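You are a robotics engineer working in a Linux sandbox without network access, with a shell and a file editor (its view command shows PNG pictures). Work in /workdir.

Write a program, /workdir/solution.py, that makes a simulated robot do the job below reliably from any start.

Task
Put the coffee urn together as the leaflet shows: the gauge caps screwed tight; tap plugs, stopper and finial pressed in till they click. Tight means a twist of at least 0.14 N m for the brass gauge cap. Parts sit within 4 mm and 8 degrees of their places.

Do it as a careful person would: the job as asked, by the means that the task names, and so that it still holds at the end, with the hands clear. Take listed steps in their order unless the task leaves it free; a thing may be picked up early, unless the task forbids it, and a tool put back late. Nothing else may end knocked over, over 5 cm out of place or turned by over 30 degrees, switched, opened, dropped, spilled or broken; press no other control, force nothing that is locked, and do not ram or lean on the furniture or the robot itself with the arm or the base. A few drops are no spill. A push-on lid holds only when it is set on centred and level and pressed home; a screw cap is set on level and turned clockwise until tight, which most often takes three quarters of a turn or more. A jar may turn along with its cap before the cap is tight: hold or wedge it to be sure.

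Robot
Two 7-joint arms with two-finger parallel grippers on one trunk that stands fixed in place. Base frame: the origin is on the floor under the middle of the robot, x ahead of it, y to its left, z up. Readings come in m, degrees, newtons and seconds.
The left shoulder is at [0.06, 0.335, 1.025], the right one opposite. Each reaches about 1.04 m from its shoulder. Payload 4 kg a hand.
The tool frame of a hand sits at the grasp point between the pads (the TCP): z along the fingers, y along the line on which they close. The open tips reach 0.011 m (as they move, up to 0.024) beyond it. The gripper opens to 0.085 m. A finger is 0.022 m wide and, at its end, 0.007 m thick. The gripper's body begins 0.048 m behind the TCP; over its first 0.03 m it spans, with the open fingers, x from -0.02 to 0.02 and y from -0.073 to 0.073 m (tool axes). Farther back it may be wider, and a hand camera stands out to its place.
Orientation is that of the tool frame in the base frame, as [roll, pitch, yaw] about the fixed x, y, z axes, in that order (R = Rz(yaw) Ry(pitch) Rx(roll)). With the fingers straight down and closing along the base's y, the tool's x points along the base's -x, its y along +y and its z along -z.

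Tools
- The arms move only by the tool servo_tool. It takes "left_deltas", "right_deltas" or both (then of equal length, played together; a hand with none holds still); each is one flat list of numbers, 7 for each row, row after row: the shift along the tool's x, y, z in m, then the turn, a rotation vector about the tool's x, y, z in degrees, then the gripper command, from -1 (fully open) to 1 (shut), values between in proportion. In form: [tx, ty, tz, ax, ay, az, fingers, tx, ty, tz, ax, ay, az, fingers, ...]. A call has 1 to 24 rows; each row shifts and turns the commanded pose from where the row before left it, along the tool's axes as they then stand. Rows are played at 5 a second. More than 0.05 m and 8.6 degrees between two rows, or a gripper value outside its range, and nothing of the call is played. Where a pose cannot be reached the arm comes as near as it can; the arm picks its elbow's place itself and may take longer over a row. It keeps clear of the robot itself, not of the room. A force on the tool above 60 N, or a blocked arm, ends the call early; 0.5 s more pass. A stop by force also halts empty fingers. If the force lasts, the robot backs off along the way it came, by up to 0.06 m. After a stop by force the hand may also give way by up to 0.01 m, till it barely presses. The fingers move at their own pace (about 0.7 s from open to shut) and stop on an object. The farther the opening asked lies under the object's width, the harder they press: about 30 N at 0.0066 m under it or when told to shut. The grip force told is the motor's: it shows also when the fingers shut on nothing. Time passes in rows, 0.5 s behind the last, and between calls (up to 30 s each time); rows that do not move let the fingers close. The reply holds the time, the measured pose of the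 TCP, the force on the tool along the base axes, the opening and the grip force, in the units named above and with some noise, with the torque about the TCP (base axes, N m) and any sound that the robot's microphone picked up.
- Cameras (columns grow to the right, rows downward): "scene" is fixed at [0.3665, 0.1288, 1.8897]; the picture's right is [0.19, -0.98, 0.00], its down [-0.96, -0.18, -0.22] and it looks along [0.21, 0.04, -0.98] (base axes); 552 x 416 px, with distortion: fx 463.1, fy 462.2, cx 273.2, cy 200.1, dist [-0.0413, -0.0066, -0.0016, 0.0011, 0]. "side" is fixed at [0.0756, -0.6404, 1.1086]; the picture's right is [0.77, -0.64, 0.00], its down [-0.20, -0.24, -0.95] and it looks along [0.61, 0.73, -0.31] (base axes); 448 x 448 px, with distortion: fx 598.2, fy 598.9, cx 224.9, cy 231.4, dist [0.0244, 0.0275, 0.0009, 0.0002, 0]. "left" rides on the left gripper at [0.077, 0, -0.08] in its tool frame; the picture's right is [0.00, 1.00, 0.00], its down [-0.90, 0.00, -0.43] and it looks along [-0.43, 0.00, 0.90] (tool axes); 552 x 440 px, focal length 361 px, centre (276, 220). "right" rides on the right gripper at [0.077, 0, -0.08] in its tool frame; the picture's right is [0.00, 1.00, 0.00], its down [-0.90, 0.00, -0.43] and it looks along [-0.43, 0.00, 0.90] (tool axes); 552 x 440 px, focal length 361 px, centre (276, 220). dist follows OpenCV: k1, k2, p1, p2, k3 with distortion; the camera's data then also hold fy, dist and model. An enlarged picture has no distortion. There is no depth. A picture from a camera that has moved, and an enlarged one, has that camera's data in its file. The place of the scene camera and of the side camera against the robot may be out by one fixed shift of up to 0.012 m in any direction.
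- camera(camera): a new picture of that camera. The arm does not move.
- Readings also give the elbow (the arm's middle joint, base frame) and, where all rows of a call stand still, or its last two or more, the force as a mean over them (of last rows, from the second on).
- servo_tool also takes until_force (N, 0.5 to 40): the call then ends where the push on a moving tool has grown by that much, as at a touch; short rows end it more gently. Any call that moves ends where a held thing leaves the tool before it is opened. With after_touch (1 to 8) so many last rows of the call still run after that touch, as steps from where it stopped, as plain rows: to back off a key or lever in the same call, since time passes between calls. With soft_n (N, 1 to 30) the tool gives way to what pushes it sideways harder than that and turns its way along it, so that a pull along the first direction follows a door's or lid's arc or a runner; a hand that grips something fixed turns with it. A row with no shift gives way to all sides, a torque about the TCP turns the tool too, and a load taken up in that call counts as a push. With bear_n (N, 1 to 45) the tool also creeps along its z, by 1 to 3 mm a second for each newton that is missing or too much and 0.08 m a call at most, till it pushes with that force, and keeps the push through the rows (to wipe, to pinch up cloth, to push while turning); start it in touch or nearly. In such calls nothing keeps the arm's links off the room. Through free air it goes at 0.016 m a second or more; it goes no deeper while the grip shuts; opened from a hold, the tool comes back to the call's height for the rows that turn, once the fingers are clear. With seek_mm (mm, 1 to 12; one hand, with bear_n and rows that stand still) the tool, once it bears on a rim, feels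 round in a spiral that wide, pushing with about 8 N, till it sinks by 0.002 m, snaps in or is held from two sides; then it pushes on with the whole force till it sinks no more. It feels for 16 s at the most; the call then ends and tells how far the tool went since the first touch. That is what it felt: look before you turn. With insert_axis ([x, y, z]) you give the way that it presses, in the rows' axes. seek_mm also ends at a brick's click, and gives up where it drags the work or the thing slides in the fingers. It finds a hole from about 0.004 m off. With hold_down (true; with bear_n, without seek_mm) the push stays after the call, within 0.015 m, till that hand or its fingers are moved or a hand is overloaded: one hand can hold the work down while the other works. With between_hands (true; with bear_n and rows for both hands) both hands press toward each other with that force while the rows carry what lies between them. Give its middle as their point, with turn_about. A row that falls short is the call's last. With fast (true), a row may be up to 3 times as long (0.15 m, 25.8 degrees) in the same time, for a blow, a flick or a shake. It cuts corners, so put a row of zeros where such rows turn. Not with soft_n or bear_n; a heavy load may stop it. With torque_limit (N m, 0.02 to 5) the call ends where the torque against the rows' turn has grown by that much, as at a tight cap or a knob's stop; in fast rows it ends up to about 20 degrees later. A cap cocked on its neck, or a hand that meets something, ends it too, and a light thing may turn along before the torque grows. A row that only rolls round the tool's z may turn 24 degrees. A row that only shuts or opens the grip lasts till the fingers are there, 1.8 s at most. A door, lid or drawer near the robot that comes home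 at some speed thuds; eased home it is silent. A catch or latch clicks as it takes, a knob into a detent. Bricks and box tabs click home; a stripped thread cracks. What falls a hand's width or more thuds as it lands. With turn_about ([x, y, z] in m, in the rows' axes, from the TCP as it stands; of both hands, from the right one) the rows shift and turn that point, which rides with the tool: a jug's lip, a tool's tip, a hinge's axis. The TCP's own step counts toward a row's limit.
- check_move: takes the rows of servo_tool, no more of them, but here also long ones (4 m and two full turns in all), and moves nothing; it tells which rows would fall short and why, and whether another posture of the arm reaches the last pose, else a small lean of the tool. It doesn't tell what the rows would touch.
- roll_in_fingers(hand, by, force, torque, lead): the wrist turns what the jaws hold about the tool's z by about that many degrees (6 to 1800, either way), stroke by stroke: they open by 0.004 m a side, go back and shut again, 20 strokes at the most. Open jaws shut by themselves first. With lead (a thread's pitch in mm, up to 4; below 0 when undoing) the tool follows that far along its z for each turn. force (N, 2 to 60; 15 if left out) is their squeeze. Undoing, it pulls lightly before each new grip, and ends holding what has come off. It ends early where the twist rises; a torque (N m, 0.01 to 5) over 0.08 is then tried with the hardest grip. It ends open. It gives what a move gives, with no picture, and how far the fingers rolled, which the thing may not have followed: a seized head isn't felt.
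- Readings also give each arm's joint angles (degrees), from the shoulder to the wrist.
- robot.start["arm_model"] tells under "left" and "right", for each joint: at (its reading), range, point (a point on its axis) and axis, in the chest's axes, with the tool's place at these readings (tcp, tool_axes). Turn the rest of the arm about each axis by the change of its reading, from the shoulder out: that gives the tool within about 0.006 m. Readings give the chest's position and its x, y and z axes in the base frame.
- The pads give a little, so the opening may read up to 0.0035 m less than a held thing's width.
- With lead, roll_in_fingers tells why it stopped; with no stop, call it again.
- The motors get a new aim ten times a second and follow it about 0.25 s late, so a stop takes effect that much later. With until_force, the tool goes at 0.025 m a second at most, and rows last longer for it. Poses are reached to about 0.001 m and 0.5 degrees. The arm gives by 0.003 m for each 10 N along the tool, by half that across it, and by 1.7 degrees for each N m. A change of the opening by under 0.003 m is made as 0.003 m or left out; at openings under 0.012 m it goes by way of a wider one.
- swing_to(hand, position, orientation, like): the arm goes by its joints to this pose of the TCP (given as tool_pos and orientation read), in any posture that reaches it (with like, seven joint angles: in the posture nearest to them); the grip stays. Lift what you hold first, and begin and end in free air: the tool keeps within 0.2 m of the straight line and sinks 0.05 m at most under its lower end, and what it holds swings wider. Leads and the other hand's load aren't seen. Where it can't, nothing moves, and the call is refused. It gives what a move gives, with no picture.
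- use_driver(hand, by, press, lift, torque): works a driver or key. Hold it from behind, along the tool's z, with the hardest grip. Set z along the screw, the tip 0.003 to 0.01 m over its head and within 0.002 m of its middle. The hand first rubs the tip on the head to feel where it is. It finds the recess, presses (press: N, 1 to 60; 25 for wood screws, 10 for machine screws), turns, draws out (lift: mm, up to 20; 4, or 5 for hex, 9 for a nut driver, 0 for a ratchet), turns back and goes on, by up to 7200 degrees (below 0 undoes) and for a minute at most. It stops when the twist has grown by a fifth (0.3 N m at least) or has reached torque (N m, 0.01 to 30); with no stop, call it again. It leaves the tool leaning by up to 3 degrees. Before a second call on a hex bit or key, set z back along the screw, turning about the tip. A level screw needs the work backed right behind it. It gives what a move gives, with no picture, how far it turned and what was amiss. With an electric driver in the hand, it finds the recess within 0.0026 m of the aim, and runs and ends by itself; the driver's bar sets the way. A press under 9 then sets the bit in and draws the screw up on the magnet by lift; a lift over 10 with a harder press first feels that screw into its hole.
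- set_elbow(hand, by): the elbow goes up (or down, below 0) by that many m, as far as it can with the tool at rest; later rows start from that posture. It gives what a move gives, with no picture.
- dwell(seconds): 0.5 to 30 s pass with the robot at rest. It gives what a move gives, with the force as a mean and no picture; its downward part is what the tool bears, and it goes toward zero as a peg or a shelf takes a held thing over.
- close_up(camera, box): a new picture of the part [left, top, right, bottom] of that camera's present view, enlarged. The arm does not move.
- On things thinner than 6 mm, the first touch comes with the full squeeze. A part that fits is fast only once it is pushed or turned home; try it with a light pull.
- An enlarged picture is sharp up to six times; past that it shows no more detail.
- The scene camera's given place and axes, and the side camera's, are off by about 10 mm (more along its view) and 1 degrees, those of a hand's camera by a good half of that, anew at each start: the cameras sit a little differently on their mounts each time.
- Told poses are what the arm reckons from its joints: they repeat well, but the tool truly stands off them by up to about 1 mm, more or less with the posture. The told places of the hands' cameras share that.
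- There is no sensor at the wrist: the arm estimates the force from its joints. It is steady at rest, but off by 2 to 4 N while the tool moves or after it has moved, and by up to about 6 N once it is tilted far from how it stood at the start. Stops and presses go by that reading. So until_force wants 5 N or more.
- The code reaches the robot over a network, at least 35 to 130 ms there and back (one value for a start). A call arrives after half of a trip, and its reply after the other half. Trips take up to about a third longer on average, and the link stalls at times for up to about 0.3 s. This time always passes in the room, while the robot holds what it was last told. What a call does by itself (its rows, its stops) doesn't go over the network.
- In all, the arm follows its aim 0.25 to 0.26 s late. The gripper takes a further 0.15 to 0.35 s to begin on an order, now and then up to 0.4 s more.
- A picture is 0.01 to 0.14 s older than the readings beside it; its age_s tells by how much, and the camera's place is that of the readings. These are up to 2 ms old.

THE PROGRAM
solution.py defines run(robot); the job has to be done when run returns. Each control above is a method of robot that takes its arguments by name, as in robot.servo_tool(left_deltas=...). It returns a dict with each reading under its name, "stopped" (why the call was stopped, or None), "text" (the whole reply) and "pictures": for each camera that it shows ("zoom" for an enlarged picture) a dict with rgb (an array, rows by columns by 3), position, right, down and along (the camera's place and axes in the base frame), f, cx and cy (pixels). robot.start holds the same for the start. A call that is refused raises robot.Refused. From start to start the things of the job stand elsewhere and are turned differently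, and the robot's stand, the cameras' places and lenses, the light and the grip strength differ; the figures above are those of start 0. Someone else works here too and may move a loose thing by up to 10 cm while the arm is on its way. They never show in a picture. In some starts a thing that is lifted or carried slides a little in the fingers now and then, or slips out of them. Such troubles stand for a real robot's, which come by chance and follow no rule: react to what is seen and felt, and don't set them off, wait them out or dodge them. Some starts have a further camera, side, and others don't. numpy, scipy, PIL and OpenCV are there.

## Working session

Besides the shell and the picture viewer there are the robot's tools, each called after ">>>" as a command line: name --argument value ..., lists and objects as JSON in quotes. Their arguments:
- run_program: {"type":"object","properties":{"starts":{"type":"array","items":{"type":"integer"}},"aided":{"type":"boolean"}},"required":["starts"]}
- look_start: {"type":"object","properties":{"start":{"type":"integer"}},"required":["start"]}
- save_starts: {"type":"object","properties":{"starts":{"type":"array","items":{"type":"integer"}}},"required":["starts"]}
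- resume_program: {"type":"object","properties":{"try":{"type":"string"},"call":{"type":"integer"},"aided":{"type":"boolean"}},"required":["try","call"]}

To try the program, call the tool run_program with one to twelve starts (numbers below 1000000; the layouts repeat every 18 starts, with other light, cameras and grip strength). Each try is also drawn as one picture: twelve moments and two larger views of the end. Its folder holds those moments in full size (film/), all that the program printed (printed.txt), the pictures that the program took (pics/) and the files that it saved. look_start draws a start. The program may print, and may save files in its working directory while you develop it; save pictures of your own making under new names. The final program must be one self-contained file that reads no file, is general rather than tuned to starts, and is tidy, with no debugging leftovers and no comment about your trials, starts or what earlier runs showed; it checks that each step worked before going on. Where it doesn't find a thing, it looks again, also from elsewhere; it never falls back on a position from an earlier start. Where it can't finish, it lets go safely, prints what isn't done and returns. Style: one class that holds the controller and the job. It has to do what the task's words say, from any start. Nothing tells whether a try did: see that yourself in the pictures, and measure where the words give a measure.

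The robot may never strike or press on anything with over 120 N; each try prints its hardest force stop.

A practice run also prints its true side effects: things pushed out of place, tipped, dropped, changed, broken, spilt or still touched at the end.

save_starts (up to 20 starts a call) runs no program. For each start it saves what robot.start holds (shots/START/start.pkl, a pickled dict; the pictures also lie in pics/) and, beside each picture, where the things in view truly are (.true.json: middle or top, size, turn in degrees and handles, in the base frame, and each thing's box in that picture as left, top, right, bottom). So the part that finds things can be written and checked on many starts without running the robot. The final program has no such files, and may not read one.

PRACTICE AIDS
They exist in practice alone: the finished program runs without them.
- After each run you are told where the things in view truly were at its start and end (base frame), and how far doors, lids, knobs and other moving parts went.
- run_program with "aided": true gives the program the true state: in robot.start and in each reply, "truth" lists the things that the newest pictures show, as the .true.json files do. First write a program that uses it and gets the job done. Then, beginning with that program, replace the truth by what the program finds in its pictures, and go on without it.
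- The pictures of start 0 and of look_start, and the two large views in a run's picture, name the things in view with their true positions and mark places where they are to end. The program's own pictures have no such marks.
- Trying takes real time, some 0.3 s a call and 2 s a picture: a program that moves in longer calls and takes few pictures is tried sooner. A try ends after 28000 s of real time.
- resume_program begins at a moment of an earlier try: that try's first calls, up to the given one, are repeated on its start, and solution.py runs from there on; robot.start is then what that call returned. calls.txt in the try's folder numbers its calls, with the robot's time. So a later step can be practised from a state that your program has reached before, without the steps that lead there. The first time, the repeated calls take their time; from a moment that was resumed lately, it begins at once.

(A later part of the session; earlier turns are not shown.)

```bash
cd /workdir && cat src/c_*.py
```

```text
# ---------------------------------------------------------------- finding shapes in pictures

def pixels(view, pose, points):
    seen = apply(inverse(view.tool @ view.mount) @ pose, points)
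    return view.centre + view.f * seen[..., :2] / np.maximum(seen[..., 2:], 1.0)


def pixel_size(view, pose):
    """Millimetres for a pixel at the place of the pose."""
    return max(apply(inverse(view.tool @ view.mount), pose[:3, 3])[2], 60.0) / view.f


def sample(image, places):
    """The image at places (..., ..., 2); zero outside it."""
    return cv2.remap(image, (places - 0.5).astype(np.float32), None, cv2.INTER_LINEAR)


def in_sight(view, form, pose, points, others):
    """Which points of the shape show in the picture; others are (shape, pose) that may hide them."""
    eye = (view.tool @ view.mount)[:3, 3]
    places = pixels(view, pose, points)
    seen = ((places > 4) & (places < np.array(view.tone.shape[1::-1]) - 4)).all(1)
    seen &= ~hidden(form, points, apply(inverse(pose), eye), -0.4)
    for other, at in [(view.gripper, view.tool), *others]:
        seen &= ~hidden(other, apply(inverse(at) @ pose, points), apply(inverse(at), eye), -0.4)
    return seen


def outline(view, form, pose, spacing, others=()):
    """The edge points of the shape that show in the picture, and their normals there."""
    eye = apply(inverse(pose), (view.tool @ view.mount)[:3, 3])
    points, directions = edge_points(form, eye, spacing)
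    seen = in_sight(view, form, pose, points, others)
    points, directions = points[seen], directions[seen]
    along = pixels(view, pose, points + 0.1 * directions) - pixels(view, pose, points)
    along /= np.linalg.norm(along, axis=1, keepdims=True) + 1e-12
    return points, along[:, ::-1] * (1, -1)


def edge_field(view, step):
    """Edge direction (as a doubled angle) times a saturating strength, for a search in steps of so many pixels."""
    step = round(max(step, 0.7) * 2) / 2
    if step not in view.fields:
        sigma = max(0.7, step / 3)
        tone = cv2.GaussianBlur(view.tone, (0, 0), sigma)
        gx, gy = (cv2.Sobel(tone, cv2.CV_32F, dx, 1 - dx, scale=(sigma + 0.5) / 8) for dx in (1, 0))
        xx, yy, xy = ((a * b).sum(2) for a, b in ((gx, gx), (gy, gy), (gx, gy)))
        field = np.dstack([xx - yy, 2 * xy]) / (xx + yy + EDGE_CONTRAST ** 2)[..., None]
        view.fields[step] = cv2.GaussianBlur(field, (0, 0), step / 2.5)
    return view.fields[step]


def match(view, form, pose, shifts, step, others=()):
    """How well the picture's edges agree with the shape at the pose, for each shift along its axes."""
    scale = pixel_size(view, pose)
    points, normals = outline(view, form, pose, max(2 * step, 4 * scale), others)
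    if len(points) < 12:
        return np.zeros(len(shifts))
    doubled = np.c_[normals[:, 0] ** 2 - normals[:, 1] ** 2, 2 * normals[:, 0] * normals[:, 1]]
    found = sample(edge_field(view, step / scale), pixels(view, pose, points + shifts[:, None]))
    return np.einsum('snk,nk->s', found, doubled) / len(points)


def tint(view, form, pose, shifts, others=()):
    """The share of the shape's spots that show its colour, for each shift along its axes."""
    spots = form.spots[in_sight(view, form, pose, form.spots, others)]
    if len(spots) == 0:
        return np.ones(len(shifts))
    if form.colour not in view.fields:
        logs = np.log((cv2.GaussianBlur(view.rgb.astype(np.float32), (0, 0), 0.7) + 6) / (view.white + 6))
        marks = np.dstack([logs[..., 0] - logs[..., 1], logs[..., 1] - logs[..., 2], logs.max(2)])
        low, high = np.array(COLOURS[form.colour]).T
        view.fields[form.colour] = ((marks > low) & (marks < high)).all(2).astype(np.float32)
    return sample(view.fields[form.colour], pixels(view, pose, spots + shifts[:, None])).mean(1)


def grid(reach, step):
    """Shifts up to the reach along each of three axes."""
    axes = [np.arange(-(r // step), r // step + 1) * step for r in reach]
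    return np.stack(np.meshgrid(*axes), -1).reshape(-1, 3).astype(float)


def scan(view, form, anchors, shifts, step, others=()):
    """The likeliest pose of the shape around each anchor (shifts along the base's axes), the best first."""
    found = []
    for anchor in anchors:
        own = shifts @ anchor[:3, :3]
        share = tint(view, form, anchor, own, others)
        own, share = own[share > 0.4], share[share > 0.4]
        if len(own):
            scores = match(view, form, anchor, own, step, others) * share
            found.append((scores.max(), anchor @ pose_of(own[scores.argmax()])))
    return sorted(found, key=lambda item: -item[0])


def home_in(view, form, pose, reach, step, turn=(0, 0, 0), others=(), pivot=(0, 0, 0)):
    """The best pose within a reach along the shape's axes and a turn either way, in ever finer steps."""
    reach, turn = np.array(reach, float), np.array(turn, float)
    size = np.linalg.norm(edge_points(form, UP * 1000, 6)[0] - pivot, axis=1).max()
    while True:
        shifts, turn_step = grid(reach, step), np.degrees(1.5 * step / size)
        count = int(np.linalg.norm(turn) / turn_step + 0.5)
        trials = [nudged(pose, np.r_[0, 0, 0, turn * k / max(count, 1)], pivot) for k in range(-count, count + 1)]
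        scores = np.array([match(view, form, trial, shifts, step, others)
                           * (1 + tint(view, form, trial, shifts, others)) for trial in trials])
        best, shift = np.unravel_index(scores.argmax(), scores.shape)
        pose = trials[best] @ pose_of(shifts[shift])
        if step < 1.5 * pixel_size(view, pose) or step < 0.7:
            return pose
        turn *= min(1, turn_step / (np.linalg.norm(turn) + 1e-9))
        reach, step = np.minimum(reach, 1.01 * step), step / 2


def likeness(view, form, pose, others=()):
    """From 0 to 1: how well the picture's edges and colours bear out the shape at this pose."""
    here = np.zeros((1, 3))
    edges = match(view, form, pose, here, max(1.5 * pixel_size(view, pose), 0.6), others)[0]
    return edges * min(1.0, 0.2 + tint(view, form, pose, here, others)[0])


def share_in_sight(view, form, pose, others=()):
    """The share of the shape's edges that neither the picture's border nor another thing hides."""
    eye = apply(inverse(pose), (view.tool @ view.mount)[:3, 3])
    points = edge_points(form, eye, 4)[0]
    return in_sight(view, form, pose, points, others).sum() / max((~hidden(form, points, eye, -0.4)).sum(), 1)


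def nearest_edges(view, form, pose, reach, others=()):
    """For each edge point of the shape, the clearest edge of the picture within reach (mm) across it."""
    scale = pixel_size(view, pose)
    points, normals = outline(view, form, pose, 4 * scale, others)
    if len(points) == 0:
        return SimpleNamespace(points=points, normals=normals, places=normals, scale=scale, count=1)
    places = pixels(view, pose, points)
    width = max(1.5, reach / scale)
    offsets = np.arange(-width - 1, width + 1.01, 0.5)
    across = places[:, None] + offsets[:, None] * normals[:, None]
    along = (normals[:, ::-1] * (1, -1))[:, None]
    profile = sum(sample(view.smooth, across + k * along) for k in (-1.5, 0, 1.5)) / 3
    slope, offsets = np.linalg.norm(profile[:, 2:] - profile[:, :-2], axis=2), offsets[1:-1]
    before, here, after = slope[:, :-2], slope[:, 1:-1], slope[:, 2:]
    merit = np.where((here >= before) & (here > after), here, 0) * np.exp(-(offsets[1:-1] / width) ** 2)
    best = np.arange(len(points)), merit.argmax(1)
    bend = before[best] - 2 * here[best] + after[best] - 1e-9
    offset = offsets[1:-1][best[1]] + np.clip(0.25 * (before[best] - after[best]) / bend, -0.25, 0.25)
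    clear = merit.max(1) > 0.6 * EDGE_CONTRAST
    return SimpleNamespace(points=points[clear], normals=normals[clear], scale=scale, count=len(points),
                           places=(places + offset[:, None] * normals)[clear])


def misfit(view, pose, edges):
    """Millimetres by which each edge point lies beside its edge in the picture."""
    return ((pixels(view, pose, edges.points) - edges.places) * edges.normals).sum(1) * edges.scale


def robust_step(residuals, values, spreads, tolerance):
    """One outlier-proof least-squares step; each value is drawn toward zero by its spread."""
    start = residuals(values)
    free = np.flatnonzero(spreads)
    slopes = np.array([residuals(values + 0.01 * np.eye(len(values))[k]) - start for k in free]).T / 0.01
    prior = 1 / np.asarray(spreads, float)[free] ** 2
    change = np.zeros(len(free))
    for _ in range(8):
        weights = 1 / (1 + ((start + slopes @ change) / tolerance) ** 2) ** 2 / EDGE_NOISE ** 2
        change = -np.linalg.solve((slopes.T * weights) @ slopes + np.diag(prior),
                                  slopes.T @ (weights * start) + prior * values[free])
    values = values.copy()
    values[free] += change
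    return values


def refine(view, form, pose, spreads, others=(), pivot=(0, 0, 0), reaches=(1.0, 0.7, 0.5)):
    """The pose fitted to the picture's edges, and the share of the shape's edges that bear it out."""
    change = np.zeros(6)
    for reach in reaches:
        edges = nearest_edges(view, form, nudged(pose, change, pivot), reach, others)
        if len(edges.points) < 8:
            return pose, 0.0
        tolerance = max(reach, 1.5 * edges.scale) / 2
        change = robust_step(lambda c: misfit(view, nudged(pose, c, pivot), edges), change, spreads, tolerance)
    pose = nudged(pose, change, pivot)
    return pose, (np.abs(misfit(view, pose, edges)) < max(0.3, 0.8 * edges.scale)).sum() / edges.count


def find_fingers(view, width):
    """The pose in which the fingers appear, by their light strips, and the share of their edges that bear it out."""
    light, pose, sight = view.smooth.mean(2), view.tool, view.mount[:3, 2]

    def contrast(trial, shifts, inset):
        inside, outside = (sample(light, pixels(view, trial, strip_border(width, way) + shifts[:, None]))
                           for way in (inset, -inset))
        return np.clip(inside - outside, -0.1, 0.1).mean(1)

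    for reach, step, inset, turns in ((22, 1.5, 1.8, [0]), (4, 0.5, 1.0, np.arange(-2, 2.1, 0.5)),
                                      (1.5, 0.25, 0.4, np.arange(-0.6, 0.7, 0.2))):
        shifts = grid((reach,) * 3, step)
        trials = [nudged(pose, np.r_[0, 0, 0, sight * turn]) for turn in turns]
        scores = np.array([contrast(trial, shifts, inset) for trial in trials])
        best, shift = np.unravel_index(scores.argmax(), scores.shape)
        pose = trials[best] @ pose_of(shifts[shift])
    unhidden = SimpleNamespace(**{**vars(view), 'gripper': shape()})
    return refine(unhidden, view.gripper, pose, [3, 3, 3, 1, 1, 1], reaches=(0.7, 0.5, 0.4))


def fit_in_fingers(view, kind, known, others):
    """The pose of a held part that may have slid since it was known, and its likeness."""
    form, spot = SHAPES[kind], apply(inverse(known) @ view.tool, (0, 0, 12))
    sight = spot - apply(inverse(known) @ view.tool, view.mount[:3, 3])
    sight /= np.linalg.norm(sight)
    across = np.cross(sight, (0, 1, 0))
    if kind in WIDE:
        sway = 2.0 if abs(spot[1]) > 20 else 0.3
        spreads = [2, 0.4, 2, sway, 1.5, sway]
        starts = [home_in(view, form, known, (6, 0, 7.5), 1.5, (0, 0, 0), others, spot),
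                  home_in(view, form, known, (4, 0, 4), 2, (3.5 * sway, 0, 0), others, spot)]
    else:
        spreads = [2, 0.4, 2, 0.3, 0.4, 0]
        shifts = np.outer(np.arange(-7, 7.1, 0.5), across)
        scores = match(view, form, known, shifts, 1, others) * (1 + tint(view, form, known, shifts, others))
        starts = [known @ pose_of(shifts[scores.argmax()])]
    fits = [refine(view, form, pose, spreads, others, spot)[0] for pose in (known, *starts)]
    qualities = [likeness(view, form, pose, others) - 0.04 * (pose is not fits[0]) for pose in fits]
    pose = fits[np.argmax(qualities)]
    if kind not in WIDE:  # A small part's size in the picture tells too little of its distance.
        pose = pose @ pose_of(sight * (sight @ (apply(inverse(pose) @ known, spot) - spot)))
    return pose, max(qualities)


def triangulate(first, second, form, pose, depths, others=()):
    """The pose as fitted in the first view, moved along the line of sight to where the second bears it out best."""
    sight = pose[:3, 3] - (first.tool @ first.mount)[:3, 3]
    trials = [shifted(pose, sight / sight[2] * depth) for depth in depths]
    fits = [refine(second, form, trial, [0.4, 0.4, 0.1, 0, 0, 0], others, reaches=(0.5,))[0] for trial in trials]
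    qualities = [likeness(second, form, fit, others) for fit in fits]
    return trials[np.argmax(qualities)], max(qualities)


def calibrate(views, urn_poses, finger_poses=()):
    """The camera's true seat on the hand and the urn's pose, from how urn and fingers appeared in each view."""
    urn_marks = np.array(circle(198, 75, 4) + [(*at, z) for at in GAUGES for z in (116, 195)]
                         + [(*at, 108) for at in TAPS] + [(*FILLER, 186)])
    finger_marks = np.array([(10, y, z) for y in (-46, 46) for z in (-15, 8)])
    first = upright(*urn_poses[0][:3, 3], yaw_of(urn_poses[0]))
    spreads = np.array([7, 7, 7, 0.8, 0.8, 0.8, 30, 30, 30, 0.1, 0.1, 10])

    def errors(view, mount, pose, appeared, marks):
        change = pixels(SimpleNamespace(**{**vars(view), 'mount': mount}), pose, marks) - pixels(view, appeared, marks)
        return change.ravel() * pixel_size(view, appeared @ pose_of(marks.mean(0)))

    def residuals(values):
        mount, urn = nudged(views[0].mount, values[:6]), nudged(first, values[6:])
        return np.concatenate([errors(view, mount, urn, pose, urn_marks) for view, pose in zip(views, urn_poses)]
                              + [4 * errors(view, mount, view.tool, pose, finger_marks) for view, pose in finger_poses]
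                              + [0.5 * values / spreads])

    fit = least_squares(residuals, np.zeros(12), loss='soft_l1', f_scale=1.0)
    return nudged(views[0].mount, fit.x[:6]), nudged(first, fit.x[6:]), np.sqrt(np.mean(fit.fun[:-12] ** 2))
```

```bash
cd /workdir && cat src/d_*.py
```

```text
class UrnBuilder:
    """Drives both arms and puts the coffee urn together."""

    def __init__(self, robot):
        self.robot = robot
        self.state = robot.start
        self.fingers = {hand: 85.0 for hand in SIDES}
        self.mounts = {hand: inverse(self.tool(hand)) @ self.told_camera(robot.start['pictures'][hand])
                       for hand in SIDES}
        self.aims = {hand: None for hand in SIDES}
        self.whites = {}
        self.table = TABLE.z
        self.things = []
        self.last_seen = dict.fromkeys(SHAPES, 110.0)
        self.held = None

    # ------------------------------------------------------------ arms

    def call(self, control, **arguments):
        reply = getattr(self.robot, control)(**arguments)
        if 'left_tool_pos' in reply:
            self.state = reply
        return reply

    def tool(self, hand):
        axes = Rotation.from_euler('xyz', self.state[f'{hand}_orientation'], degrees=True).as_matrix()
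        return pose_of(1000 * np.array(self.state[f'{hand}_tool_pos']), axes)

    def width(self, hand):
        return 1000 * self.state[f'{hand}_width']

    def origin(self, hand):
        """Where the next rows begin: at the tool, or at its last aim if something holds it back from there."""
        return self.tool(hand) if self.aims[hand] is None else self.aims[hand]

    def rows(self, hand, poses):
        """One row of servo_tool for each pose."""
        rows = []
        for start, end in zip([self.origin(hand), *poses], poses):
            step = inverse(start) @ end
            turn = Rotation.from_matrix(step[:3, :3]).as_rotvec(degrees=True)
            rows.append([*step[:3, 3] / 1000, *turn, np.clip(1 - self.fingers[hand] / 42.5, -1, 1)])
        return np.array(rows)

    def move(self, hand, *goals, step=35.0, **options):
        """Goes straight from goal to goal, with a short rest at each; gives the last reply."""
        poses = []
        for start, goal in zip([self.origin(hand), *goals], goals):
            poses += between(start, goal, step) + [goal]
        rows = self.rows(hand, poses)
        for first in range(0, len(rows), 24):
            reply = self.call('servo_tool', **{f'{hand}_deltas': rows[first:first + 24].ravel().tolist()}, **options)
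            if reply['stopped']:
                break
        held_back = 'until_force' in options and gap_between(self.tool(hand), goals[-1])[0] > 2.2
        self.aims[hand] = goals[-1] if held_back and not reply['stopped'] and 'out of reach' not in reply['text'] else None
        self.trace(hand, goals[-1], reply)  #DEV
        return reply

    def go(self, hand, *goals, **options):
        """A move through free air that has to arrive."""
        reply = self.move(hand, *goals, **options)
        if not reply['stopped'] and gap_between(self.tool(hand), goals[-1])[0] > 3:
            self.call('dwell', seconds=1.0)
            self.aims[hand] = None
        distance, angle = gap_between(self.tool(hand), goals[-1])
        if reply['stopped'] or distance > 6 or angle > 3:
            raise RuntimeError(f'the {hand} hand did not get where it should: {reply["stopped"] or "out of reach"}')

    def feel_for_hole(self, hand):
        """Bears down lightly and feels round in a spiral till the tool sinks."""
        self.aims[hand] = None
        rows = self.rows(hand, [self.tool(hand)] * 2)
        reply = self.call('servo_tool', **{f'{hand}_deltas': rows.ravel().tolist()}, bear_n=9, seek_mm=3,
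                          insert_axis=(-UP @ self.tool(hand)[:3, :3]).tolist())
        self.trace(hand, None, reply, 'bear')  #DEV
        return reply

    def set_fingers(self, hand, width):
        self.fingers[hand] = width
        row = self.rows(hand, [self.tool(hand)])[0]
        reply = self.call('servo_tool', **{f'{hand}_deltas': [0.0] * 6 + [float(row[6])]})
        self.trace(hand, None, reply)  #DEV
        return reply

    def swing(self, hand, pose, like=EASY_POSTURE):
        angles = Rotation.from_matrix(pose[:3, :3]).as_euler('xyz', degrees=True)
        self.call('swing_to', hand=hand, position=(pose[:3, 3] / 1000).tolist(), orientation=angles.tolist(), like=like)
        self.aims[hand] = None
        self.trace(hand, pose, self.state, 'swing')  #DEV

    def rise(self, hand):
        """Straight up, above everything on the table, and back toward the shoulder where the arm is too short."""
        pose = self.tool(hand)
        if pose[2, 3] < FREE_HEIGHT - 15:
            self.move(hand, self.within_reach(hand, shifted(pose, UP * (FREE_HEIGHT - pose[2, 3]))))

    def within_reach(self, hand, pose):
        """The pose, drawn in level toward the shoulder as far as the arm's length asks."""
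        wrist = apply(pose, (0, 0, -310)) - SHOULDERS[hand]
        room = np.sqrt(max(705 ** 2 - wrist[2] ** 2, 1)) / np.hypot(*wrist[:2])
        return shifted(pose, wrist * (1, 1, 0) * min(room - 1, 0))

    def park(self, hand):
        """Takes the hand out of the way and unwinds its arm."""
        self.rise(hand)
        self.swing(hand, pose_of((470, 70 + 340 * SIDES[hand], FREE_HEIGHT), hand_axes(0, 25)))

    # ------------------------------------------------------------ keeping clear

    def obstacles(self, *without):
        return [(SHAPES[thing.kind], thing.pose) for thing in self.things
                if not any(thing is other for other in (*without, self.held))]

    def gaps(self, poses, opening, obstacles, within, load=None):
        """Distances from the hand, and from a load given as (kind, pose in the hand), to each solid near its poses."""
        points = hand_skin(round(opening))
        if load:
            points = np.r_[points, apply(load[1], skin(SHAPES[load[0]], 6))]
        points = np.vstack([apply(pose, points) for pose in poses])
        points = points[points[:, 2] < self.table + 340]
        gaps = [gap for form, pose in obstacles for gap in gaps_to(form, apply(inverse(pose), points), within)]
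        return np.array(gaps + [within if points[:, 2].min(initial=np.inf) > self.table + 0.5 else -1])

    def strain(self, hand, poses):
        """A cost for poses near the ends of the arm's reach or turned far from its line."""
        cost = 0.0
        for pose in poses:
            wrist, tcp = apply(pose, [(0, 0, -310), (0, 0, 0)]) - SHOULDERS[hand]
            span, facing = np.linalg.norm(wrist), np.cross(pose[:3, 1], -UP)
            aside = np.degrees(np.arctan2(np.cross(tcp, facing)[2], tcp[:2] @ facing[:2]))
            if not 285 < span < 712 or abs(aside) > 125:
                return np.inf
            cost = max(cost, (aside / 35) ** 2 + max(span - 660, 350 - span, 0) / 12)
        return cost

    def travel(self, hand, goal):
        """Brings the hand to the goal over the things in the way, no higher than needed."""
        other = 'left' if hand == 'right' else 'right'
        if (self.tool(other)[1, 3] - 70) * SIDES[other] < 300 or self.tool(other)[2, 3] < FREE_HEIGHT - 50:
            self.park(other)
        load = self.held and (self.held.kind, self.held.grip)
        for _ in range(2):
            start = self.tool(hand)
            for height in np.arange(min(start[2, 3], goal[2, 3]), FREE_HEIGHT + 100, 25):
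                ends = [self.within_reach(hand, shifted(pose, UP * max(height - pose[2, 3], 0))) for pose in (start, goal)]
                across = [ends[0], *between(*ends, 25)]
                if self.gaps(across, max(self.width(hand), self.fingers[hand]), self.obstacles(), 25, load).min() > 20:
                    break
            goals = [pose for pose, end in zip(ends, (start, goal)) if gap_between(pose, end)[0] > 1] + [goal]
            if self.can_follow(hand, goals):
                return self.go(hand, *goals)
            self.park(hand)
        raise RuntimeError(f'the {hand} arm cannot reach its goal')

    def can_follow(self, hand, goals):
        reply = self.call('check_move', **{f'{hand}_deltas': self.rows(hand, goals).ravel().tolist()})
        if 'every row' not in reply['text']: self.note('check', reply['text'])  #DEV
        return 'every row is in reach' in reply['text']

    # ------------------------------------------------------------ looking

    @staticmethod
    def told_camera(picture):
        left, _, right = np.linalg.svd(np.array([picture['right'], picture['down'], picture['along']]).T)
        return pose_of(1000 * np.array(picture['position']), left @ right)

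    def look(self, hand, box=None):
        """A picture of the hand's camera, or of a box of its view, ready for fitting shapes."""
        if box is None:
            picture = self.call('camera', camera=hand)['pictures'][hand]
        else:
            picture = self.call('close_up', camera=hand, box=box)['pictures']['zoom']
        rgb = np.asarray(picture['rgb'])
        if hand not in self.whites:
            values = rgb.reshape(-1, 3).astype(np.float32)
            light = values.mean(1)
            plain = (np.ptp(values, axis=1) < 0.3 * light) & (light > np.percentile(light, 40))
            self.whites[hand] = np.median(values[plain], 0)
        tone = np.sqrt(rgb.astype(np.float32) / 255 + 0.01)
        view = SimpleNamespace(hand=hand, rgb=rgb, tone=tone, smooth=cv2.GaussianBlur(tone, (0, 0), 0.7), fields={},
                               f=picture['f'], centre=np.array([picture['cx'], picture['cy']]), white=self.whites[hand],
                               tool=self.tool(hand), mount=self.mounts[hand], gripper=gripper_shape(self.width(hand))[0])
        self.keep(view)  #DEV
        return view

    def look_closer(self, view, kind, pose):
        """An enlarged picture of a thing that shows in the view."""
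        places = pixels(view, pose, skin(SHAPES[kind], 20))
        size = np.array(view.rgb.shape[1::-1])
        half = size / 2 * np.clip(((np.ptp(places, axis=0) + 24) / size).max(), 0.25, 1)
        middle = np.clip((places.min(0) + places.max(0)) / 2, half, size - half)
        return self.look(view.hand, [int(edge) for edge in (*middle - half, *middle + half)])

    def look_from(self, hand, eye, heading, tilt):
        """A picture taken with the camera at the eye point."""
        axes = hand_axes(heading, tilt)
        self.fingers[hand] = self.fingers[hand] if self.held else 85.0
        self.travel(hand, self.within_reach(hand, pose_of(eye - axes @ self.mounts[hand][:3, 3], axes)))
        return self.look(hand)

    def overview(self, hand, number=0):
        """A picture of the hand's half of the table; each number is another viewpoint."""
        x, y, z, heading, tilt = VIEWPOINTS[number]
        return self.look_from(hand, np.array([x, 110 + y * SIDES[hand], self.table + z]), heading * SIDES[hand], tilt)

    def view_of_urn(self, hand, aside, tilt):
        """A near picture of the urn, from so many degrees off the arm's line to it."""
        middle = apply(self.one_of('urn').pose, (-50, 0, 150))
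        heading = np.degrees(np.arctan2(*(middle - SHOULDERS[hand])[1::-1])) + aside * SIDES[hand]
        return self.look_from(hand, middle - 270 * hand_axes(heading, tilt) @ self.mounts[hand][:3, 2], heading, tilt)

    def calibrate_camera(self, hand):
        """Finds how the camera sits on its mount, first by the fingers, then by the urn seen from three sides."""
        view = self.overview(hand, 1)
        fingers, support = find_fingers(view, self.width(hand))
        self.note('fingers', support)  #DEV
        self.mounts[hand] = view.mount = inverse(fingers) @ view.tool @ view.mount
        urn = self.one_of('urn') or self.find_urn(view)
        views = [self.view_of_urn(hand, aside, tilt) for aside, tilt in ((-55, 35), (0, 42), (50, 38))]
        for depths in ((-6, -3, 0, 3, 6), (0,)):
            urns = [max((self.settle(view, urn, shifted(urn.pose, UP * depth), 5) for depth in depths),
                        key=lambda fit: fit[1]) for view in views]
            fingers = [(view, find_fingers(view, self.width(hand))[0]) for view in views]
            self.mounts[hand], urn.pose, error = calibrate(views, [fit[0] for fit in urns], fingers)
            self.note('calibrated', hand, [fit[1] for fit in urns], error, urn.pose[:3, 3], yaw_of(urn.pose))  #DEV
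            for view in views:
                view.mount = self.mounts[hand]
        self.table = urn.pose[2, 3]
        if error > 1.2:
            raise RuntimeError(f'the {hand} camera does not see the urn clearly')

    def one_of(self, kind):
        return next((thing for thing in self.things if thing.kind == kind), None)

    def find_urn(self, view):
        anchors = [upright(x, y, self.table, yaw) for x in range(600, 861, 65) for y in range(-85, 306, 65)
                   for yaw in range(-40, 41, 8)]
        urn = SimpleNamespace(kind='urn', seated=True)
        fits = [self.settle(view, urn, shifted(pose, UP * depth), 8)
                for _, pose in scan(view, URN, anchors, grid((33, 33, 0), 5), 5)[:4] for depth in (-6, 0, 6)]
        urn.pose, quality = max(fits, key=lambda fit: fit[1])
        self.note('urn', urn.pose[:3, 3], quality)  #DEV
        if quality < 0.3:
            raise RuntimeError('the urn is not to be seen')
        self.things.append(urn)
        return urn

    def in_front_of(self, view, thing):
        """All that may hide a thing in the view."""
        return self.obstacles(thing) + ([(SHAPES[self.held.kind], view.tool @ self.held.grip)] if self.held else [])

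    def settle(self, view, thing, pose, reach, pivot=None, by_colour=True):
        """The pose of a thing at rest that lies within reach of a guess, and how well the picture bears it out."""
        form, others = SHAPES[thing.kind], self.in_front_of(view, thing)
        if not by_colour:
            form = SimpleNamespace(**{**vars(form), 'spots': form.spots[:0]})
        is_urn = thing.kind == 'urn'
        turn = reach * (0.4 * (reach > 3) if is_urn else 0.7 if thing.kind in OBLONG else 0.0)
        pivot = pivot if pivot is not None else (-50, 0, 170) if is_urn else (0, 0, 0)
        pose = home_in(view, form, pose, (reach, reach, 0), max(reach / 5, 0.8), (0, 0, turn), others, pivot)
        spreads = [2, 2, 1, 0.3, 0.3, 0.5] if is_urn else [2, 2, 0.4, 0, 0, turn]
        pose, support = refine(view, form, pose, spreads, others, pivot)
        quality = likeness(view, form, pose, others)
        self.mark(view, SHAPES[thing.kind], pose, others, quality)  #DEV
        return pose, quality

    def follow(self, view, thing, reach):
        """A loose thing's pose near where it was, and its likeness; zero if it fits better farther off."""
        pose, quality = self.settle(view, thing, thing.pose, reach)
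        if quality < 1.4 * SURE[thing.kind] and thing.kind in WIDE:
            for _, far in scan(view, SHAPES[thing.kind], [pose], grid((100, 100, 0), 3), 3, self.obstacles(thing)):
                if gap_between(far, pose)[0] > 5 and self.settle(view, thing, far, 4)[1] > quality + 0.08:
                    return pose, 0.0
        return pose, quality

    def candidates(self, view, kind):
        """Likely poses of a loose thing of this kind in an overview, the best first."""
        rack = self.one_of('rack')
        if kind in RACK_FEET:
            if rack is None:
                return []
            anchors = [rack.pose @ upright(0, y, RACK_FEET[kind]) for y in range(-90, 91, 15)]
            return scan(view, SHAPES[kind], anchors, grid((3, 8, 0), 1.5) @ rack.pose[:3, :3].T, 1.5,
                        [(SHAPES['rack'], rack.pose)])
        step = 2.5 if kind in ('seal', 'cap', 'stopper', 'finial') else 4.5
        tiles = [(x, y) for x in range(TABLE.x[0] + 30, TABLE.x[1], 60) for y in range(TABLE.y[0] + 30, TABLE.y[1], 60)]
        tiles = [tile for tile in tiles if in_sight(view, shape(), upright(*tile, self.table), np.zeros((1, 3)), ())[0]]
        anchors = [upright(*tile, self.table, yaw) for tile in tiles for yaw in range(-90, 90, 7 if kind in OBLONG else 180)]
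        return scan(view, SHAPES[kind], anchors, grid((32, 32, 0), step), step)

    def overlaps(self, kind, pose):
        """Whether a thing here would stand inside one that is already known."""
        points = apply(pose, skin(SHAPES[kind], 5))
        return any(min(gaps_to(form, apply(inverse(at), points), 1), default=0) < -1.4
                   or np.linalg.norm(at[:2, 3] - pose[:2, 3]) < 10
                   for form, at in self.obstacles(*[self.one_of('rack')] * (kind in RACK_FEET)) if form is not SHAPES['rack'] or kind not in RACK_FEET)

    def take_stock(self, view):
        """Forgets the loose things that are no longer where they were, and searches the view for all that are missing."""
        for thing in [thing for thing in self.things if not thing.seated and thing is not self.held]:
            if share_in_sight(view, SHAPES[thing.kind], thing.pose, self.obstacles(thing)) > 0.5:
                pose, quality = self.follow(view, thing, 2)
                if quality < 0.6 * SURE[thing.kind]:
                    pose, quality = self.follow(self.look_closer(view, thing.kind, thing.pose), thing, 3)
                if quality < 0.6 * SURE[thing.kind]:
                    self.note('gone', thing.kind, quality)  #DEV
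                    self.forget(thing)
        for kind in SURE:
            missing, tried = COUNTS[kind] - sum(thing.kind == kind for thing in self.things), []
            for score, pose in self.candidates(view, kind) if missing else ():
                if missing == 0 or len(tried) > 5 or score < 0.1:
                    break
                if any(gap_between(pose, other)[0] < 8 for other in tried) or self.overlaps(kind, pose):
                    continue
                tried.append(pose)
                missing -= self.confirm(view, kind, pose)

    def confirm(self, view, kind, pose):
        """Enters a candidate among the known things if a closer look bears it out."""
        thing = SimpleNamespace(kind=kind, seated=False)
        pose, rough = self.settle(view, thing, pose, 4)
        if rough < 0.6 * SURE[kind] or share_in_sight(view, SHAPES[kind], pose, self.obstacles()) < 0.4:
            return False
        close = self.look_closer(view, kind, pose)
        thing.pose, quality = self.settle(close, thing, pose, 4.5)
        rivals = [self.settle(close, SimpleNamespace(kind=rival), pose, 4)[1] + lead for rival, lead in RIVALS.get(kind, ())]
        self.note('confirm', kind, thing.pose[:3, 3], rough, quality, rivals)  #DEV
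        if quality < max([SURE[kind], *rivals]):
            return False
        self.things.append(thing)
        return True

    def carry_along(self, base, pose):
        """Enters a thing's new pose; what sits on the urn goes along with it."""
        change = pose @ inverse(base.pose)
        for thing in [thing for thing in self.things if thing.seated] if base.kind == 'urn' else [base]:
            thing.pose = change @ thing.pose

    def forget(self, thing):
        self.last_seen[thing.kind] = thing.pose[1, 3]
        self.things = [other for other in self.things if other is not thing]
```

```bash
cd /workdir && cat src/e_*.py; cat dev/hooks.py; cat tools/build.sh; cat dev/x0.py dev/x1.py
```

```text
    # ------------------------------------------------------------ planning

    def grips(self, kind):
        """Ways to hold a part: their cost, and the tool's pose in the part's frame."""
        how = HANDLING[kind]
        for rank, tilt in enumerate(how.tilts):
            axes = hand_axes(0, tilt)
            for x, y in how.spots:
                yield 1.5 * rank, pose_of((x - how.back, y, how.low) - axes @ (-11, 0, tip_of(how.width)), axes)

    @staticmethod
    def spins(kind, pose):
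        """The poses in which a part looks the same as in this one."""
        return [pose @ upright(yaw=yaw) for yaw in range(0, 360, 180 if kind in OBLONG else 15)]

    def cheapest(self, hand, options, obstacles, kind, grip):
        """The best of (cost, way, opening, ...), once reach and room along each way are counted in."""
        options = sorted(((cost + self.strain(hand, way), way, *rest) for cost, way, *rest in options), key=lambda o: o[0])
        best = (np.inf,)
        for cost, way, opening, *rest in options:
            if cost >= best[0]:
                break
            poses = [way[0]] + [pose for a, b in zip(way, way[1:]) for pose in between(a, b, 12)]
            poses += [shifted(way[-1], UP * rise) for rise in range(30, 240, 30)]
            gaps = np.r_[self.gaps(poses, opening, obstacles, 7), self.gaps(poses[:1], HANDLING[kind].width, obstacles, 7)]
            cost += (np.maximum(7 - gaps, 0) ** 2).sum() / 6 if gaps.min() > (-2.5 if self.held else 0.3) else np.inf
            best = min(best, (cost, way, opening, *rest), key=lambda o: o[0])
        return best

    def plan_pick(self, hand, part, grip):
        """The way from the grasp back into free air, the opening, and the part's pose that goes with them."""
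        how, options = HANDLING[part.kind], []
        for pose in self.spins(part.kind, part.pose):
            grasp = pose @ grip
            back = np.cross(grasp[:3, 1], UP)
            for cost, out in ((0, 0), (3, 35), (4, 70)):
                way = [grasp, shifted(grasp, UP * how.lift), shifted(grasp, UP * (how.lift + 15) + back * out)]
                options += [(cost + 2 * rank, way, how.width + spare, pose) for rank, spare in enumerate(how.spare)]
        return self.cheapest(hand, options, self.obstacles(part), part.kind, grip)

    def plan_place(self, hand, part, grip, base, seat):
        """The way from the seat back into free air, the opening, and the seat as turned for this hand."""
        how, options = HANDLING[part.kind], []
        for pose in self.spins(part.kind, seat):
            home = base.pose @ pose @ grip
            way = [home, shifted(home, UP * (how.entry + 5))]
            way.append(shifted(way[-1], self.way_out(part.kind)))
            options.append((0, way, how.width + how.spare[-1], pose))
        return self.cheapest(hand, options, self.obstacles(part), part.kind, grip)

    def way_out(self, kind):
        """From just over a part's entry to where the way up is free."""
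        slide = HANDLING[kind].slide
        return -slide * self.one_of('urn').pose[:3, 0] if slide else UP * 18

    def plan(self, kind, base, seat):
        """Which loose part of this kind to take, with which hand, and how."""
        plans = []
        for part in [thing for thing in self.things if thing.kind == kind and not thing.seated]:
            for hand in SIDES:
                if (part.pose[1, 3] - base.pose[1, 3]) * SIDES[hand] < -120:
                    continue
                for cost, grip in self.grips(kind):
                    if all(cost < plan.cost for plan in plans):
                        pick = self.plan_pick(hand, part, grip)
                        cost += pick[0] + (self.plan_place(hand, part, grip, base, seat)[0] if pick[0] < np.inf else 0)
                        if cost < np.inf:
                            plans.append(SimpleNamespace(cost=cost, hand=hand, part=part, grip=grip, way=pick[1],
                                                         opening=pick[2], pose=pick[3]))
        if not plans:
            raise RuntimeError(f'there is no room to take the {kind} and put it in')
        return min(plans, key=lambda plan: plan.cost)

    # ------------------------------------------------------------ taking a part

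    def loose(self, kind):
        return [thing for thing in self.things if thing.kind == kind and not thing.seated]

    def find(self, kind):
        """Makes sure that a loose part of this kind is known and still there, looking from more places if need be."""
        side = self.loose(kind)[0].pose[1, 3] if self.loose(kind) else self.last_seen[kind]
        hands = sorted(SIDES, key=lambda hand: -SIDES[hand] * (side - 110))
        for numbers in (range(2), range(2, len(VIEWPOINTS))):
            for hand in hands:
                for number in numbers:
                    self.take_stock(self.overview(hand, number))
                    if self.loose(kind):
                        return
        raise RuntimeError(f'the {kind} is not to be seen')

    def pick(self, plan):
        hand, part, how = plan.hand, plan.part, HANDLING[plan.part.kind]
        self.note('pick', part.kind, hand, plan.cost, plan.opening, yaw_of(plan.pose), lean_of(plan.grip))  #DEV
        self.fingers[hand] = plan.opening
        self.travel(hand, plan.way[-1])
        part.pose = plan.pose
        pose, quality = self.follow(self.look(hand), part, 5)
        self.note('before', pose[:3, 3] - plan.pose[:3, 3], quality, self.true(part.kind, pose))  #DEV
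        if quality < 0.6 * SURE[part.kind]:
            self.forget(part)
            raise RuntimeError(f'the {part.kind} is no longer where it was')
        part.pose = pose
        way = [pose @ inverse(plan.pose) @ step for step in plan.way]
        self.go(hand, way[1], step=15)
        blocked = self.move(hand, way[0], step=10, until_force=8)['stopped']
        grasp = self.tool(hand)
        if not blocked:
            self.set_fingers(hand, how.width - 2.3 if how.soft else 0)
        if blocked or not how.soft and abs(self.width(hand) - how.width + 0.3) > 2.2:
            self.set_fingers(hand, plan.opening)
            self.move(hand, *way[1:], step=12)
            self.forget(part)
            raise RuntimeError(f'the fingers did not get round the {part.kind}')
        part.grip, part.hand, part.opening = inverse(grasp) @ pose, hand, plan.opening
        part.grip[1, 3] = inverse(plan.grip)[1, 3]
        self.held = part
        self.go(hand, *way[1:], step=12)
        self.check_grip(self.look(hand))

    def check_grip(self, view):
        """Makes sure that the part is still in the fingers, and measures how it sits there."""
        part = self.held
        known = view.tool @ part.grip
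        pose, quality = fit_in_fingers(view, part.kind, known, self.obstacles())
        self.mark(view, SHAPES[part.kind], known, self.obstacles(), 0)  #DEV
        self.note('grip', quality, self.true(part.kind, pose))  #DEV
        if gap_between(known, pose)[0] > 2: self.note('slid', (inverse(known) @ pose)[:3, 3], gap_between(known, pose)[1])  #DEV
        if quality < 0.2 if HANDLING[part.kind].soft else self.width(part.hand) < 1.2:
            part.pose, self.held = known, None
            self.forget(part)
            raise RuntimeError(f'the {part.kind} has slipped out of the fingers')
        if quality > 0.3:
            part.grip = inverse(view.tool) @ pose

    # ------------------------------------------------------------ putting it in

    def check_base(self, view, base, seat):
        """Measures anew the thing that a part goes on; what sits on the urn goes along with it."""
        if share_in_sight(view, SHAPES[base.kind], base.pose, self.in_front_of(view, base)) < 0.22:
            return
        pose, quality = self.settle(view, base, base.pose, 3, seat[:3, 3], by_colour=False)
        self.note('base', base.kind, apply(pose, seat[:3, 3]) - apply(base.pose, seat[:3, 3]), yaw_of(pose), quality)  #DEV
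        if quality < 0.25:
            raise RuntimeError(f'the {base.kind} is not to be seen where it was')
        self.carry_along(base, pose)

    def place(self, base, seat):
        """Brings the held part into its seat on the base and lets it go."""
        part, hand, how = self.held, self.held.hand, HANDLING[self.held.kind]
        cost, *plan = self.plan_place(hand, part, inverse(part.grip), base, seat)
        if cost == np.inf:
            raise RuntimeError(f'there is no room to put the {part.kind} in as it is held')
        way, opening, seat = plan

        def above(height, aside=(0, 0, 0)):
            home = base.pose @ seat
            home = upright(*home[:3, 3] - how.short * base.pose[:3, 0], yaw_of(home))
            return shifted(home, UP * height + aside) @ inverse(part.grip)

        def look():
            view = self.look(hand)
            self.check_grip(view)
            self.check_base(view, base, seat)

        self.note('place', cost, yaw_of(seat))  #DEV
        if part.kind == 'tray':
            self.check_base(self.view_of_urn(hand, 15, 40), base, seat)
        self.travel(hand, way[-1])
        look()
        if how.slide:
            self.go(hand, above(how.entry + 6, self.way_out(part.kind)), step=10)
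        for aside in TRIES_ASIDE:
            self.move(hand, above(how.entry + 6, aside), step=10, until_force=10)
            look()
            self.go(hand, above(how.entry + 4, aside))
            if self.insert(part, above(0, aside)):
                break
        else:
            self.move(hand, above(how.entry + 6), above(how.entry + 6, self.way_out(part.kind)), step=10)
            raise RuntimeError(f'the {part.kind} does not go into its seat')
        if how.short:
            self.move(hand, shifted(self.tool(hand), (how.short - 1) * base.pose[:3, 0]), step=2)
        self.set_fingers(hand, opening)
        part.pose, part.seated, self.held = base.pose @ seat, True, None
        self.leave(hand, part.kind)

    def insert(self, part, home):
        """Lowers the tool from just over the part's guides to its home pose; tells whether the part went in."""
        hand, how = part.hand, HANDLING[part.kind]

        def height():
            return self.tool(hand)[2, 3] - home[2, 3]

        for _ in range(3):
            for level in [level for level in (how.entry - 8, 17) if 2 < level < min(how.entry, height()) - 5] + [-1.5]:
                if self.move(hand, shifted(home, UP * level), step=8, until_force=8)['stopped']:
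                    break
            self.note('height', height(), self.true(part.kind, self.tool(hand) @ part.grip))  #DEV
            before = height()
            if before < (7 if how.clicks else 3) or how.soft or part.kind == 'glass' and before > 85:
                break
            self.feel_for_hole(hand)
            if height() > before - 1.5:
                break
            home[:2, 3] = self.tool(hand)[:2, 3]
        # A part that has slid down in the fingers arrives early.
        done = height() < (3.5 if part.kind in WIDE else min(how.entry - 1, 12))
        if done and how.clicks:
            done = any('snap' in self.move(hand, shifted(home, -UP * 28), step=4, until_force=force)['text']
                       for force in (22, 36))
        if self.aims[hand] is not None:
            self.move(hand, self.tool(hand), step=8)
        return done

    def leave(self, hand, kind):
        """Draws the opened fingers off a part in its seat."""
        lifted = shifted(self.tool(hand), UP * 24)
        self.go(hand, lifted, shifted(lifted, self.way_out(kind)), step=12)

    def inspect(self, hand, part):
        """Measures from two viewpoints how far a part lies beside and above the seat where it should be."""
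        first = self.look(hand)
        pose, quality = self.settle(first, part, part.pose, 3)
        tool = self.tool(hand)
        self.go(hand, shifted(tool, UP * 15), shifted(tool, UP * 15 + 110 * np.cross(tool[:3, 1], UP)))
        second = self.look(hand)
        pose, support = triangulate(first, second, SHAPES[part.kind], pose, np.arange(-3, 13), self.obstacles(part))
        self.mark(second, SHAPES[part.kind], pose, self.obstacles(part), support)  #DEV
        self.note('seated', part.kind, pose[:3, 3] - part.pose[:3, 3], quality, support, self.true(part.kind, pose, True))  #DEV
        return pose, min(quality, support)

    def check_seat(self, part):
        """Makes sure that a part that was let go sits as it should; if not, it counts as loose again."""
        if part.kind == 'grid':
            form, view = SHAPES['grid'], self.look(part.hand)
            if tint(view, form, part.pose, np.zeros((1, 3)), self.obstacles(part))[0] > 0.7:
                return
        elif part.kind == 'tray':
            view = self.view_of_urn(part.hand, 15, 40)
            part.pose, quality = self.settle(view, part, part.pose, 3)
            self.note('seated', part.kind, (inverse(self.one_of('urn').pose) @ part.pose)[:3, 3], quality, self.true(part.kind, part.pose, True))  #DEV
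            return
        else:
            pose, quality = self.inspect(part.hand, part)
            part.pose[:2, 3] = pose[:2, 3]
            if quality > 0.15:
                return
        self.forget(part)
        raise RuntimeError(f'the {part.kind} does not sit as it should')

    def tighten(self, cap):
        """Screws a cap that rests on its neck down until the twist rises."""
        urn = self.one_of('urn')
        tips = shifted(cap.pose, UP * (14 + tip_of(28)))[:3, 3]
        options = [(self.strain(hand, [pose_of(tips, hand_axes(0, 0))]), hand) for hand in SIDES]
        hand = min(options)[1]
        self.fingers[hand] = 40
        self.travel(hand, pose_of(tips + UP * 40, hand_axes(0, 0)))
        view = self.look(hand)
        self.check_base(view, urn, inverse(urn.pose) @ cap.pose)
        neck = min((apply(urn.pose, (*at, 204 + tip_of(28))) for at in GAUGES), key=lambda p: np.linalg.norm(p - tips))
        self.go(hand, pose_of(neck + UP * 20, hand_axes(0, 0)), step=15)
        self.go(hand, pose_of(neck, hand_axes(0, 0)), step=10, until_force=8)
        for _ in range(4):
            reply = self.call('roll_in_fingers', hand=hand, by=1500, force=20, torque=CAP_TORQUE, lead=CAP_PITCH)
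            self.trace(hand, None, reply)  #DEV
            if 'rose to the torque' in reply['text']:
                break
        else:
            raise RuntimeError('a gauge cap does not get tight')
        self.set_fingers(hand, 42)
        self.leave(hand, 'cap')
        cap.pose = shifted(cap.pose, UP * (CAP_TIGHT - 190))

    # ------------------------------------------------------------ the job

    def put_in(self, kind, base, seat):
        for _ in range(5):
            try:
                if self.held:
                    self.check_grip(self.look(self.held.hand))
                else:
                    self.find(kind)
                    self.pick(self.plan(kind, base, seat))
                part = self.held
                self.place(base, seat)
                self.check_seat(part)
                return part
            except RuntimeError as trouble:
                print(f'{kind}: {trouble}')
                last = trouble
        raise last

    def build(self):
        for hand in SIDES:
            self.park(hand)
        for hand in SIDES:
            self.calibrate_camera(hand)
            self.take_stock(self.overview(hand))
        for kind, base, seat in LEAFLET:
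            part = self.put_in(kind, self.one_of(base), seat)
            if kind == 'cap':
                self.tighten(part)
        for hand in SIDES:
            self.park(hand)


def run(robot):
    UrnBuilder(robot).build()


# ---- development hooks
import pickle, time, contextlib, traceback
np.set_printoptions(precision=2, suppress=True, linewidth=200)
NAMES={'pot':'inner coffee pot','basket':'brass filter basket','spreader':'water spreader','lid':'domed urn lid','tray':'urn drip tray','grid':'black drip grid','glass':'gauge glass','seal':'orange gauge seal','finial':'brass finial','cap':'brass gauge cap','blue plug':'blue tap plug','red plug':'red tap plug','stopper':'black filler stopper'}
def _fmt(x):
    if isinstance(x,(float,np.floating)): return f'{x:.2f}'
    if isinstance(x,np.ndarray): return '['+' '.join(f'{v:.1f}' for v in x.ravel())+']'
    if isinstance(x,(list,tuple)): return '('+' '.join(_fmt(v) for v in x)+')'
    return str(x)
def _note(self,*a): print('  ',*[_fmt(x) for x in a],flush=True)
def _trace(self,hand,goal,r,tag=''):
    T=self.tool(hand); e=''
    if goal is not None: e='e'+_fmt(T[:3,3]-goal[:3,3])+_fmt(Rotation.from_matrix(T[:3,:3]@goal[:3,:3].T).as_rotvec(degrees=True))
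    extra=[l[:150] for l in r['text'].split('\n') if l.strip() and not l.startswith(('left_','right_','chest','t:')) and 'joints allow' not in l]
    print(f"#{self.n} t={r['t']:.0f} {hand[0]}{tag} {_fmt(T[:3,3])} {e} F{_fmt(np.array(r[hand+'_wrist_force']))} w={self.width(hand):.1f} g={r[hand+'_gripper_force']} j={np.round(r[hand+'_joint angles']).astype(int).tolist()} {extra or ''}".replace(', ',','),flush=True)
def _keep(self,view):
    view.index=len(self.views); view.marks=[]; view.truth=self.truth; view.width=self.width(view.hand); view.n=self.n; self.views.append(view); print(f'   pic {view.index} #{self.n}')
    for v in self.views[:-6]:
        for k in('tone','smooth','fields'): v.__dict__.pop(k,None) if v.index<len(self.views)-30 else None
def _mark(self,view,form,pose,others,q):
    view.marks.append(([k for k,f in SHAPES.items() if f is form][0],pose,q,pixels(view,pose,outline(view,form,pose,6*pixel_size(view,pose),others)[0]).astype(np.float32)))
def _true(self,kind,pose,rel=False):
    c=[t for t in self.truth or [] if t['name']==NAMES.get(kind)]
    if not c: return ''
    half=c[0]['size'][2]*500
    mid=apply(pose,(0,0,half)); t=min(c,key=lambda t:np.linalg.norm(np.array(t['centre'])*1000-mid)); p=np.array(t['centre'])*1000
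    return f"| true-est {_fmt(p-mid)} tilt {t['tilt']}"+(f" at {_fmt(p-(717,110,720))} z {_fmt(np.array(t['foot_top_z'])*1000-720)} yaw {t['yaw']}" if rel else '')
_call=UrnBuilder.call
def _call2(self,control,**k):
    t=time.time(); r=_call(self,control,**k); self.n+=1
    s=self.spent.setdefault(control,[0,0]); s[0]+=1; s[1]+=time.time()-t
    if r.get('truth'): self.truth=r['truth']
    return r
UrnBuilder.note=_note; UrnBuilder.trace=_trace; UrnBuilder.keep=_keep; UrnBuilder.mark=_mark; UrnBuilder.true=_true; UrnBuilder.call=_call2
def run(robot):
    b=UrnBuilder(robot); b.views=[]; b.n=0; b.spent={}; b.truth=robot.start.get('truth'); t=time.time()
    with open('out.txt','w') as f, contextlib.redirect_stdout(f):
        try: b.build()
        except Exception: print(traceback.format_exc())
        print('spent',{k:(v[0],round(v[1])) for k,v in b.spent.items()},round(time.time()-t),'cpu',round(time.process_time()))
        pickle.dump([{**{k:v for k,v in vars(v).items() if k not in('tone','smooth','fields','gripper','rgb')},'png':cv2.imencode('.png',v.rgb)[1]} for v in b.views],open('log.pkl','wb'))
    print(*[l[:200] for l in open('out.txt').read().split('\n') if l and not l.startswith(('#','  '))][-12:],sep='\n')
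#!/bin/bash
cd /workdir
if [ "$1" = final ]; then cat src/[a-e]_*.py | grep -v '#DEV' > solution.py; else cat src/[a-e]_*.py dev/hooks.py $1 > solution.py; fi
python3 -c "import ast;ast.parse(open('/workdir/solution.py').read())" && wc -l solution.py

def bare(robot,**fingers):
    b=UrnBuilder.__new__(UrnBuilder); b.robot=robot; b.state=robot.start; b.fingers={'left':85,'right':85,**fingers}; b.aims={'left':None,'right':None}
    b.views=[]; b.n=0; b.spent={}; b.truth=robot.start.get('truth'); return b
def shot(b,h,name,box=None):
    p=b.call('camera',camera=h)['pictures'][h] if box is None else b.call('close_up',camera=h,box=box)['pictures']['zoom']
    cv2.imwrite(name+'.png',np.asarray(p['rgb'])[...,::-1])
def run(robot):
    b=bare(robot,right=31.7); h='right'; b.trace=lambda *a:None
    axes=hand_axes(40,22); fw=turned(UP*40)@(1,0,0)
    G=lambda x,y,z,back=2:pose_of(np.array([x,y,z+1])-back*fw-axes@(-11,0,tip_of(18.7)),axes)
    def seal(near):
        b.call('camera',camera=h); t=min([t for t in b.truth if 'seal' in t['name']],key=lambda t:np.linalg.norm(np.array(t['centre'])*1000-near)); return np.array(t['centre'])*1000,min(t['tilt'],180-t['tilt'])
    c=np.array([531.,-36,724]); home=c.copy(); g=np.array([623,149.7,919]); g0=g+(0.7,-1,0)
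    b.move(h,G(531,-36,1000),G(531,-36,760))
    side=turned(UP*40)@(0,1,0); V=[(13,1.0),(13,0),(14.5,1.0)]; res={v:[] for v in V}
    try:
     for dx,dy in ((1.3,0),(0,1.3),(-1.3,0),(0,-1.3),(1,1),(-1,-1),(1,-1),(-1,1),(1.8,0),(-1.8,0)):
      for v in V:
        b.move(h,G(*c[:2],745)); c,t=seal(c)
        if t>20 or abs(c[2]-724)>2: print('lost',c,t); return
        b.move(h,G(*c[:2],720),step=10,until_force=8); b.set_fingers(h,v[0]); b.move(h,G(*c[:2],745),step=12)
        p=g0+dx*fw+dy*side
        b.move(h,G(*c[:2],960),G(*p[:2],960),G(*p[:2],934)); b.move(h,G(*p[:2],932)); s0,t0=seal(g)
        def spiral(z0,z1,r,n):
            ps=[G(p[0]+r*np.cos(k*np.pi/2.5),p[1]+r*np.sin(k*np.pi/2.5),z0+(z1-z0)*(k+1)/n) for k in range(n)]+[G(*p[:2],z1)]
            b.call('servo_tool',right_deltas=b.rows(h,ps).ravel().tolist())
        w0=b.width(h); spiral(930,915.5,v[1],20); w1=b.width(h); F=b.state['right_wrist_force'][2]; gf=b.state['right_gripper_force']
        s1,t1=seal(g)
        b.aims[h]=None; b.set_fingers(h,26); s2,t2=seal(g)
        res[v].append(f"{((s0-g)@fw):.0f},{((s0-g)@side):.0f} w{w0:.0f}>{w1:.1f} F{F:.0f} g{gf:.0f} on{(s1-g)[2]:.0f} "+('ok' if abs(s2[2]-g[2])<2 else f'JAM{t2}'))
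        if np.abs(s2-g).max()>14: return
        b.move(h,G(*g0[:2],max(s2[2]-4.5,915.5)),step=5); b.set_fingers(h,14.5); b.move(h,G(*g0[:2],931),step=5); b.set_fingers(h,11)
        b.move(h,G(*g[:2],960),G(*home[:2],960),G(*home[:2],740),G(*home[:2],721)); b.set_fingers(h,31.7); c=home
    finally:
     for v in V: print(v,' | '.join(res[v]))
```

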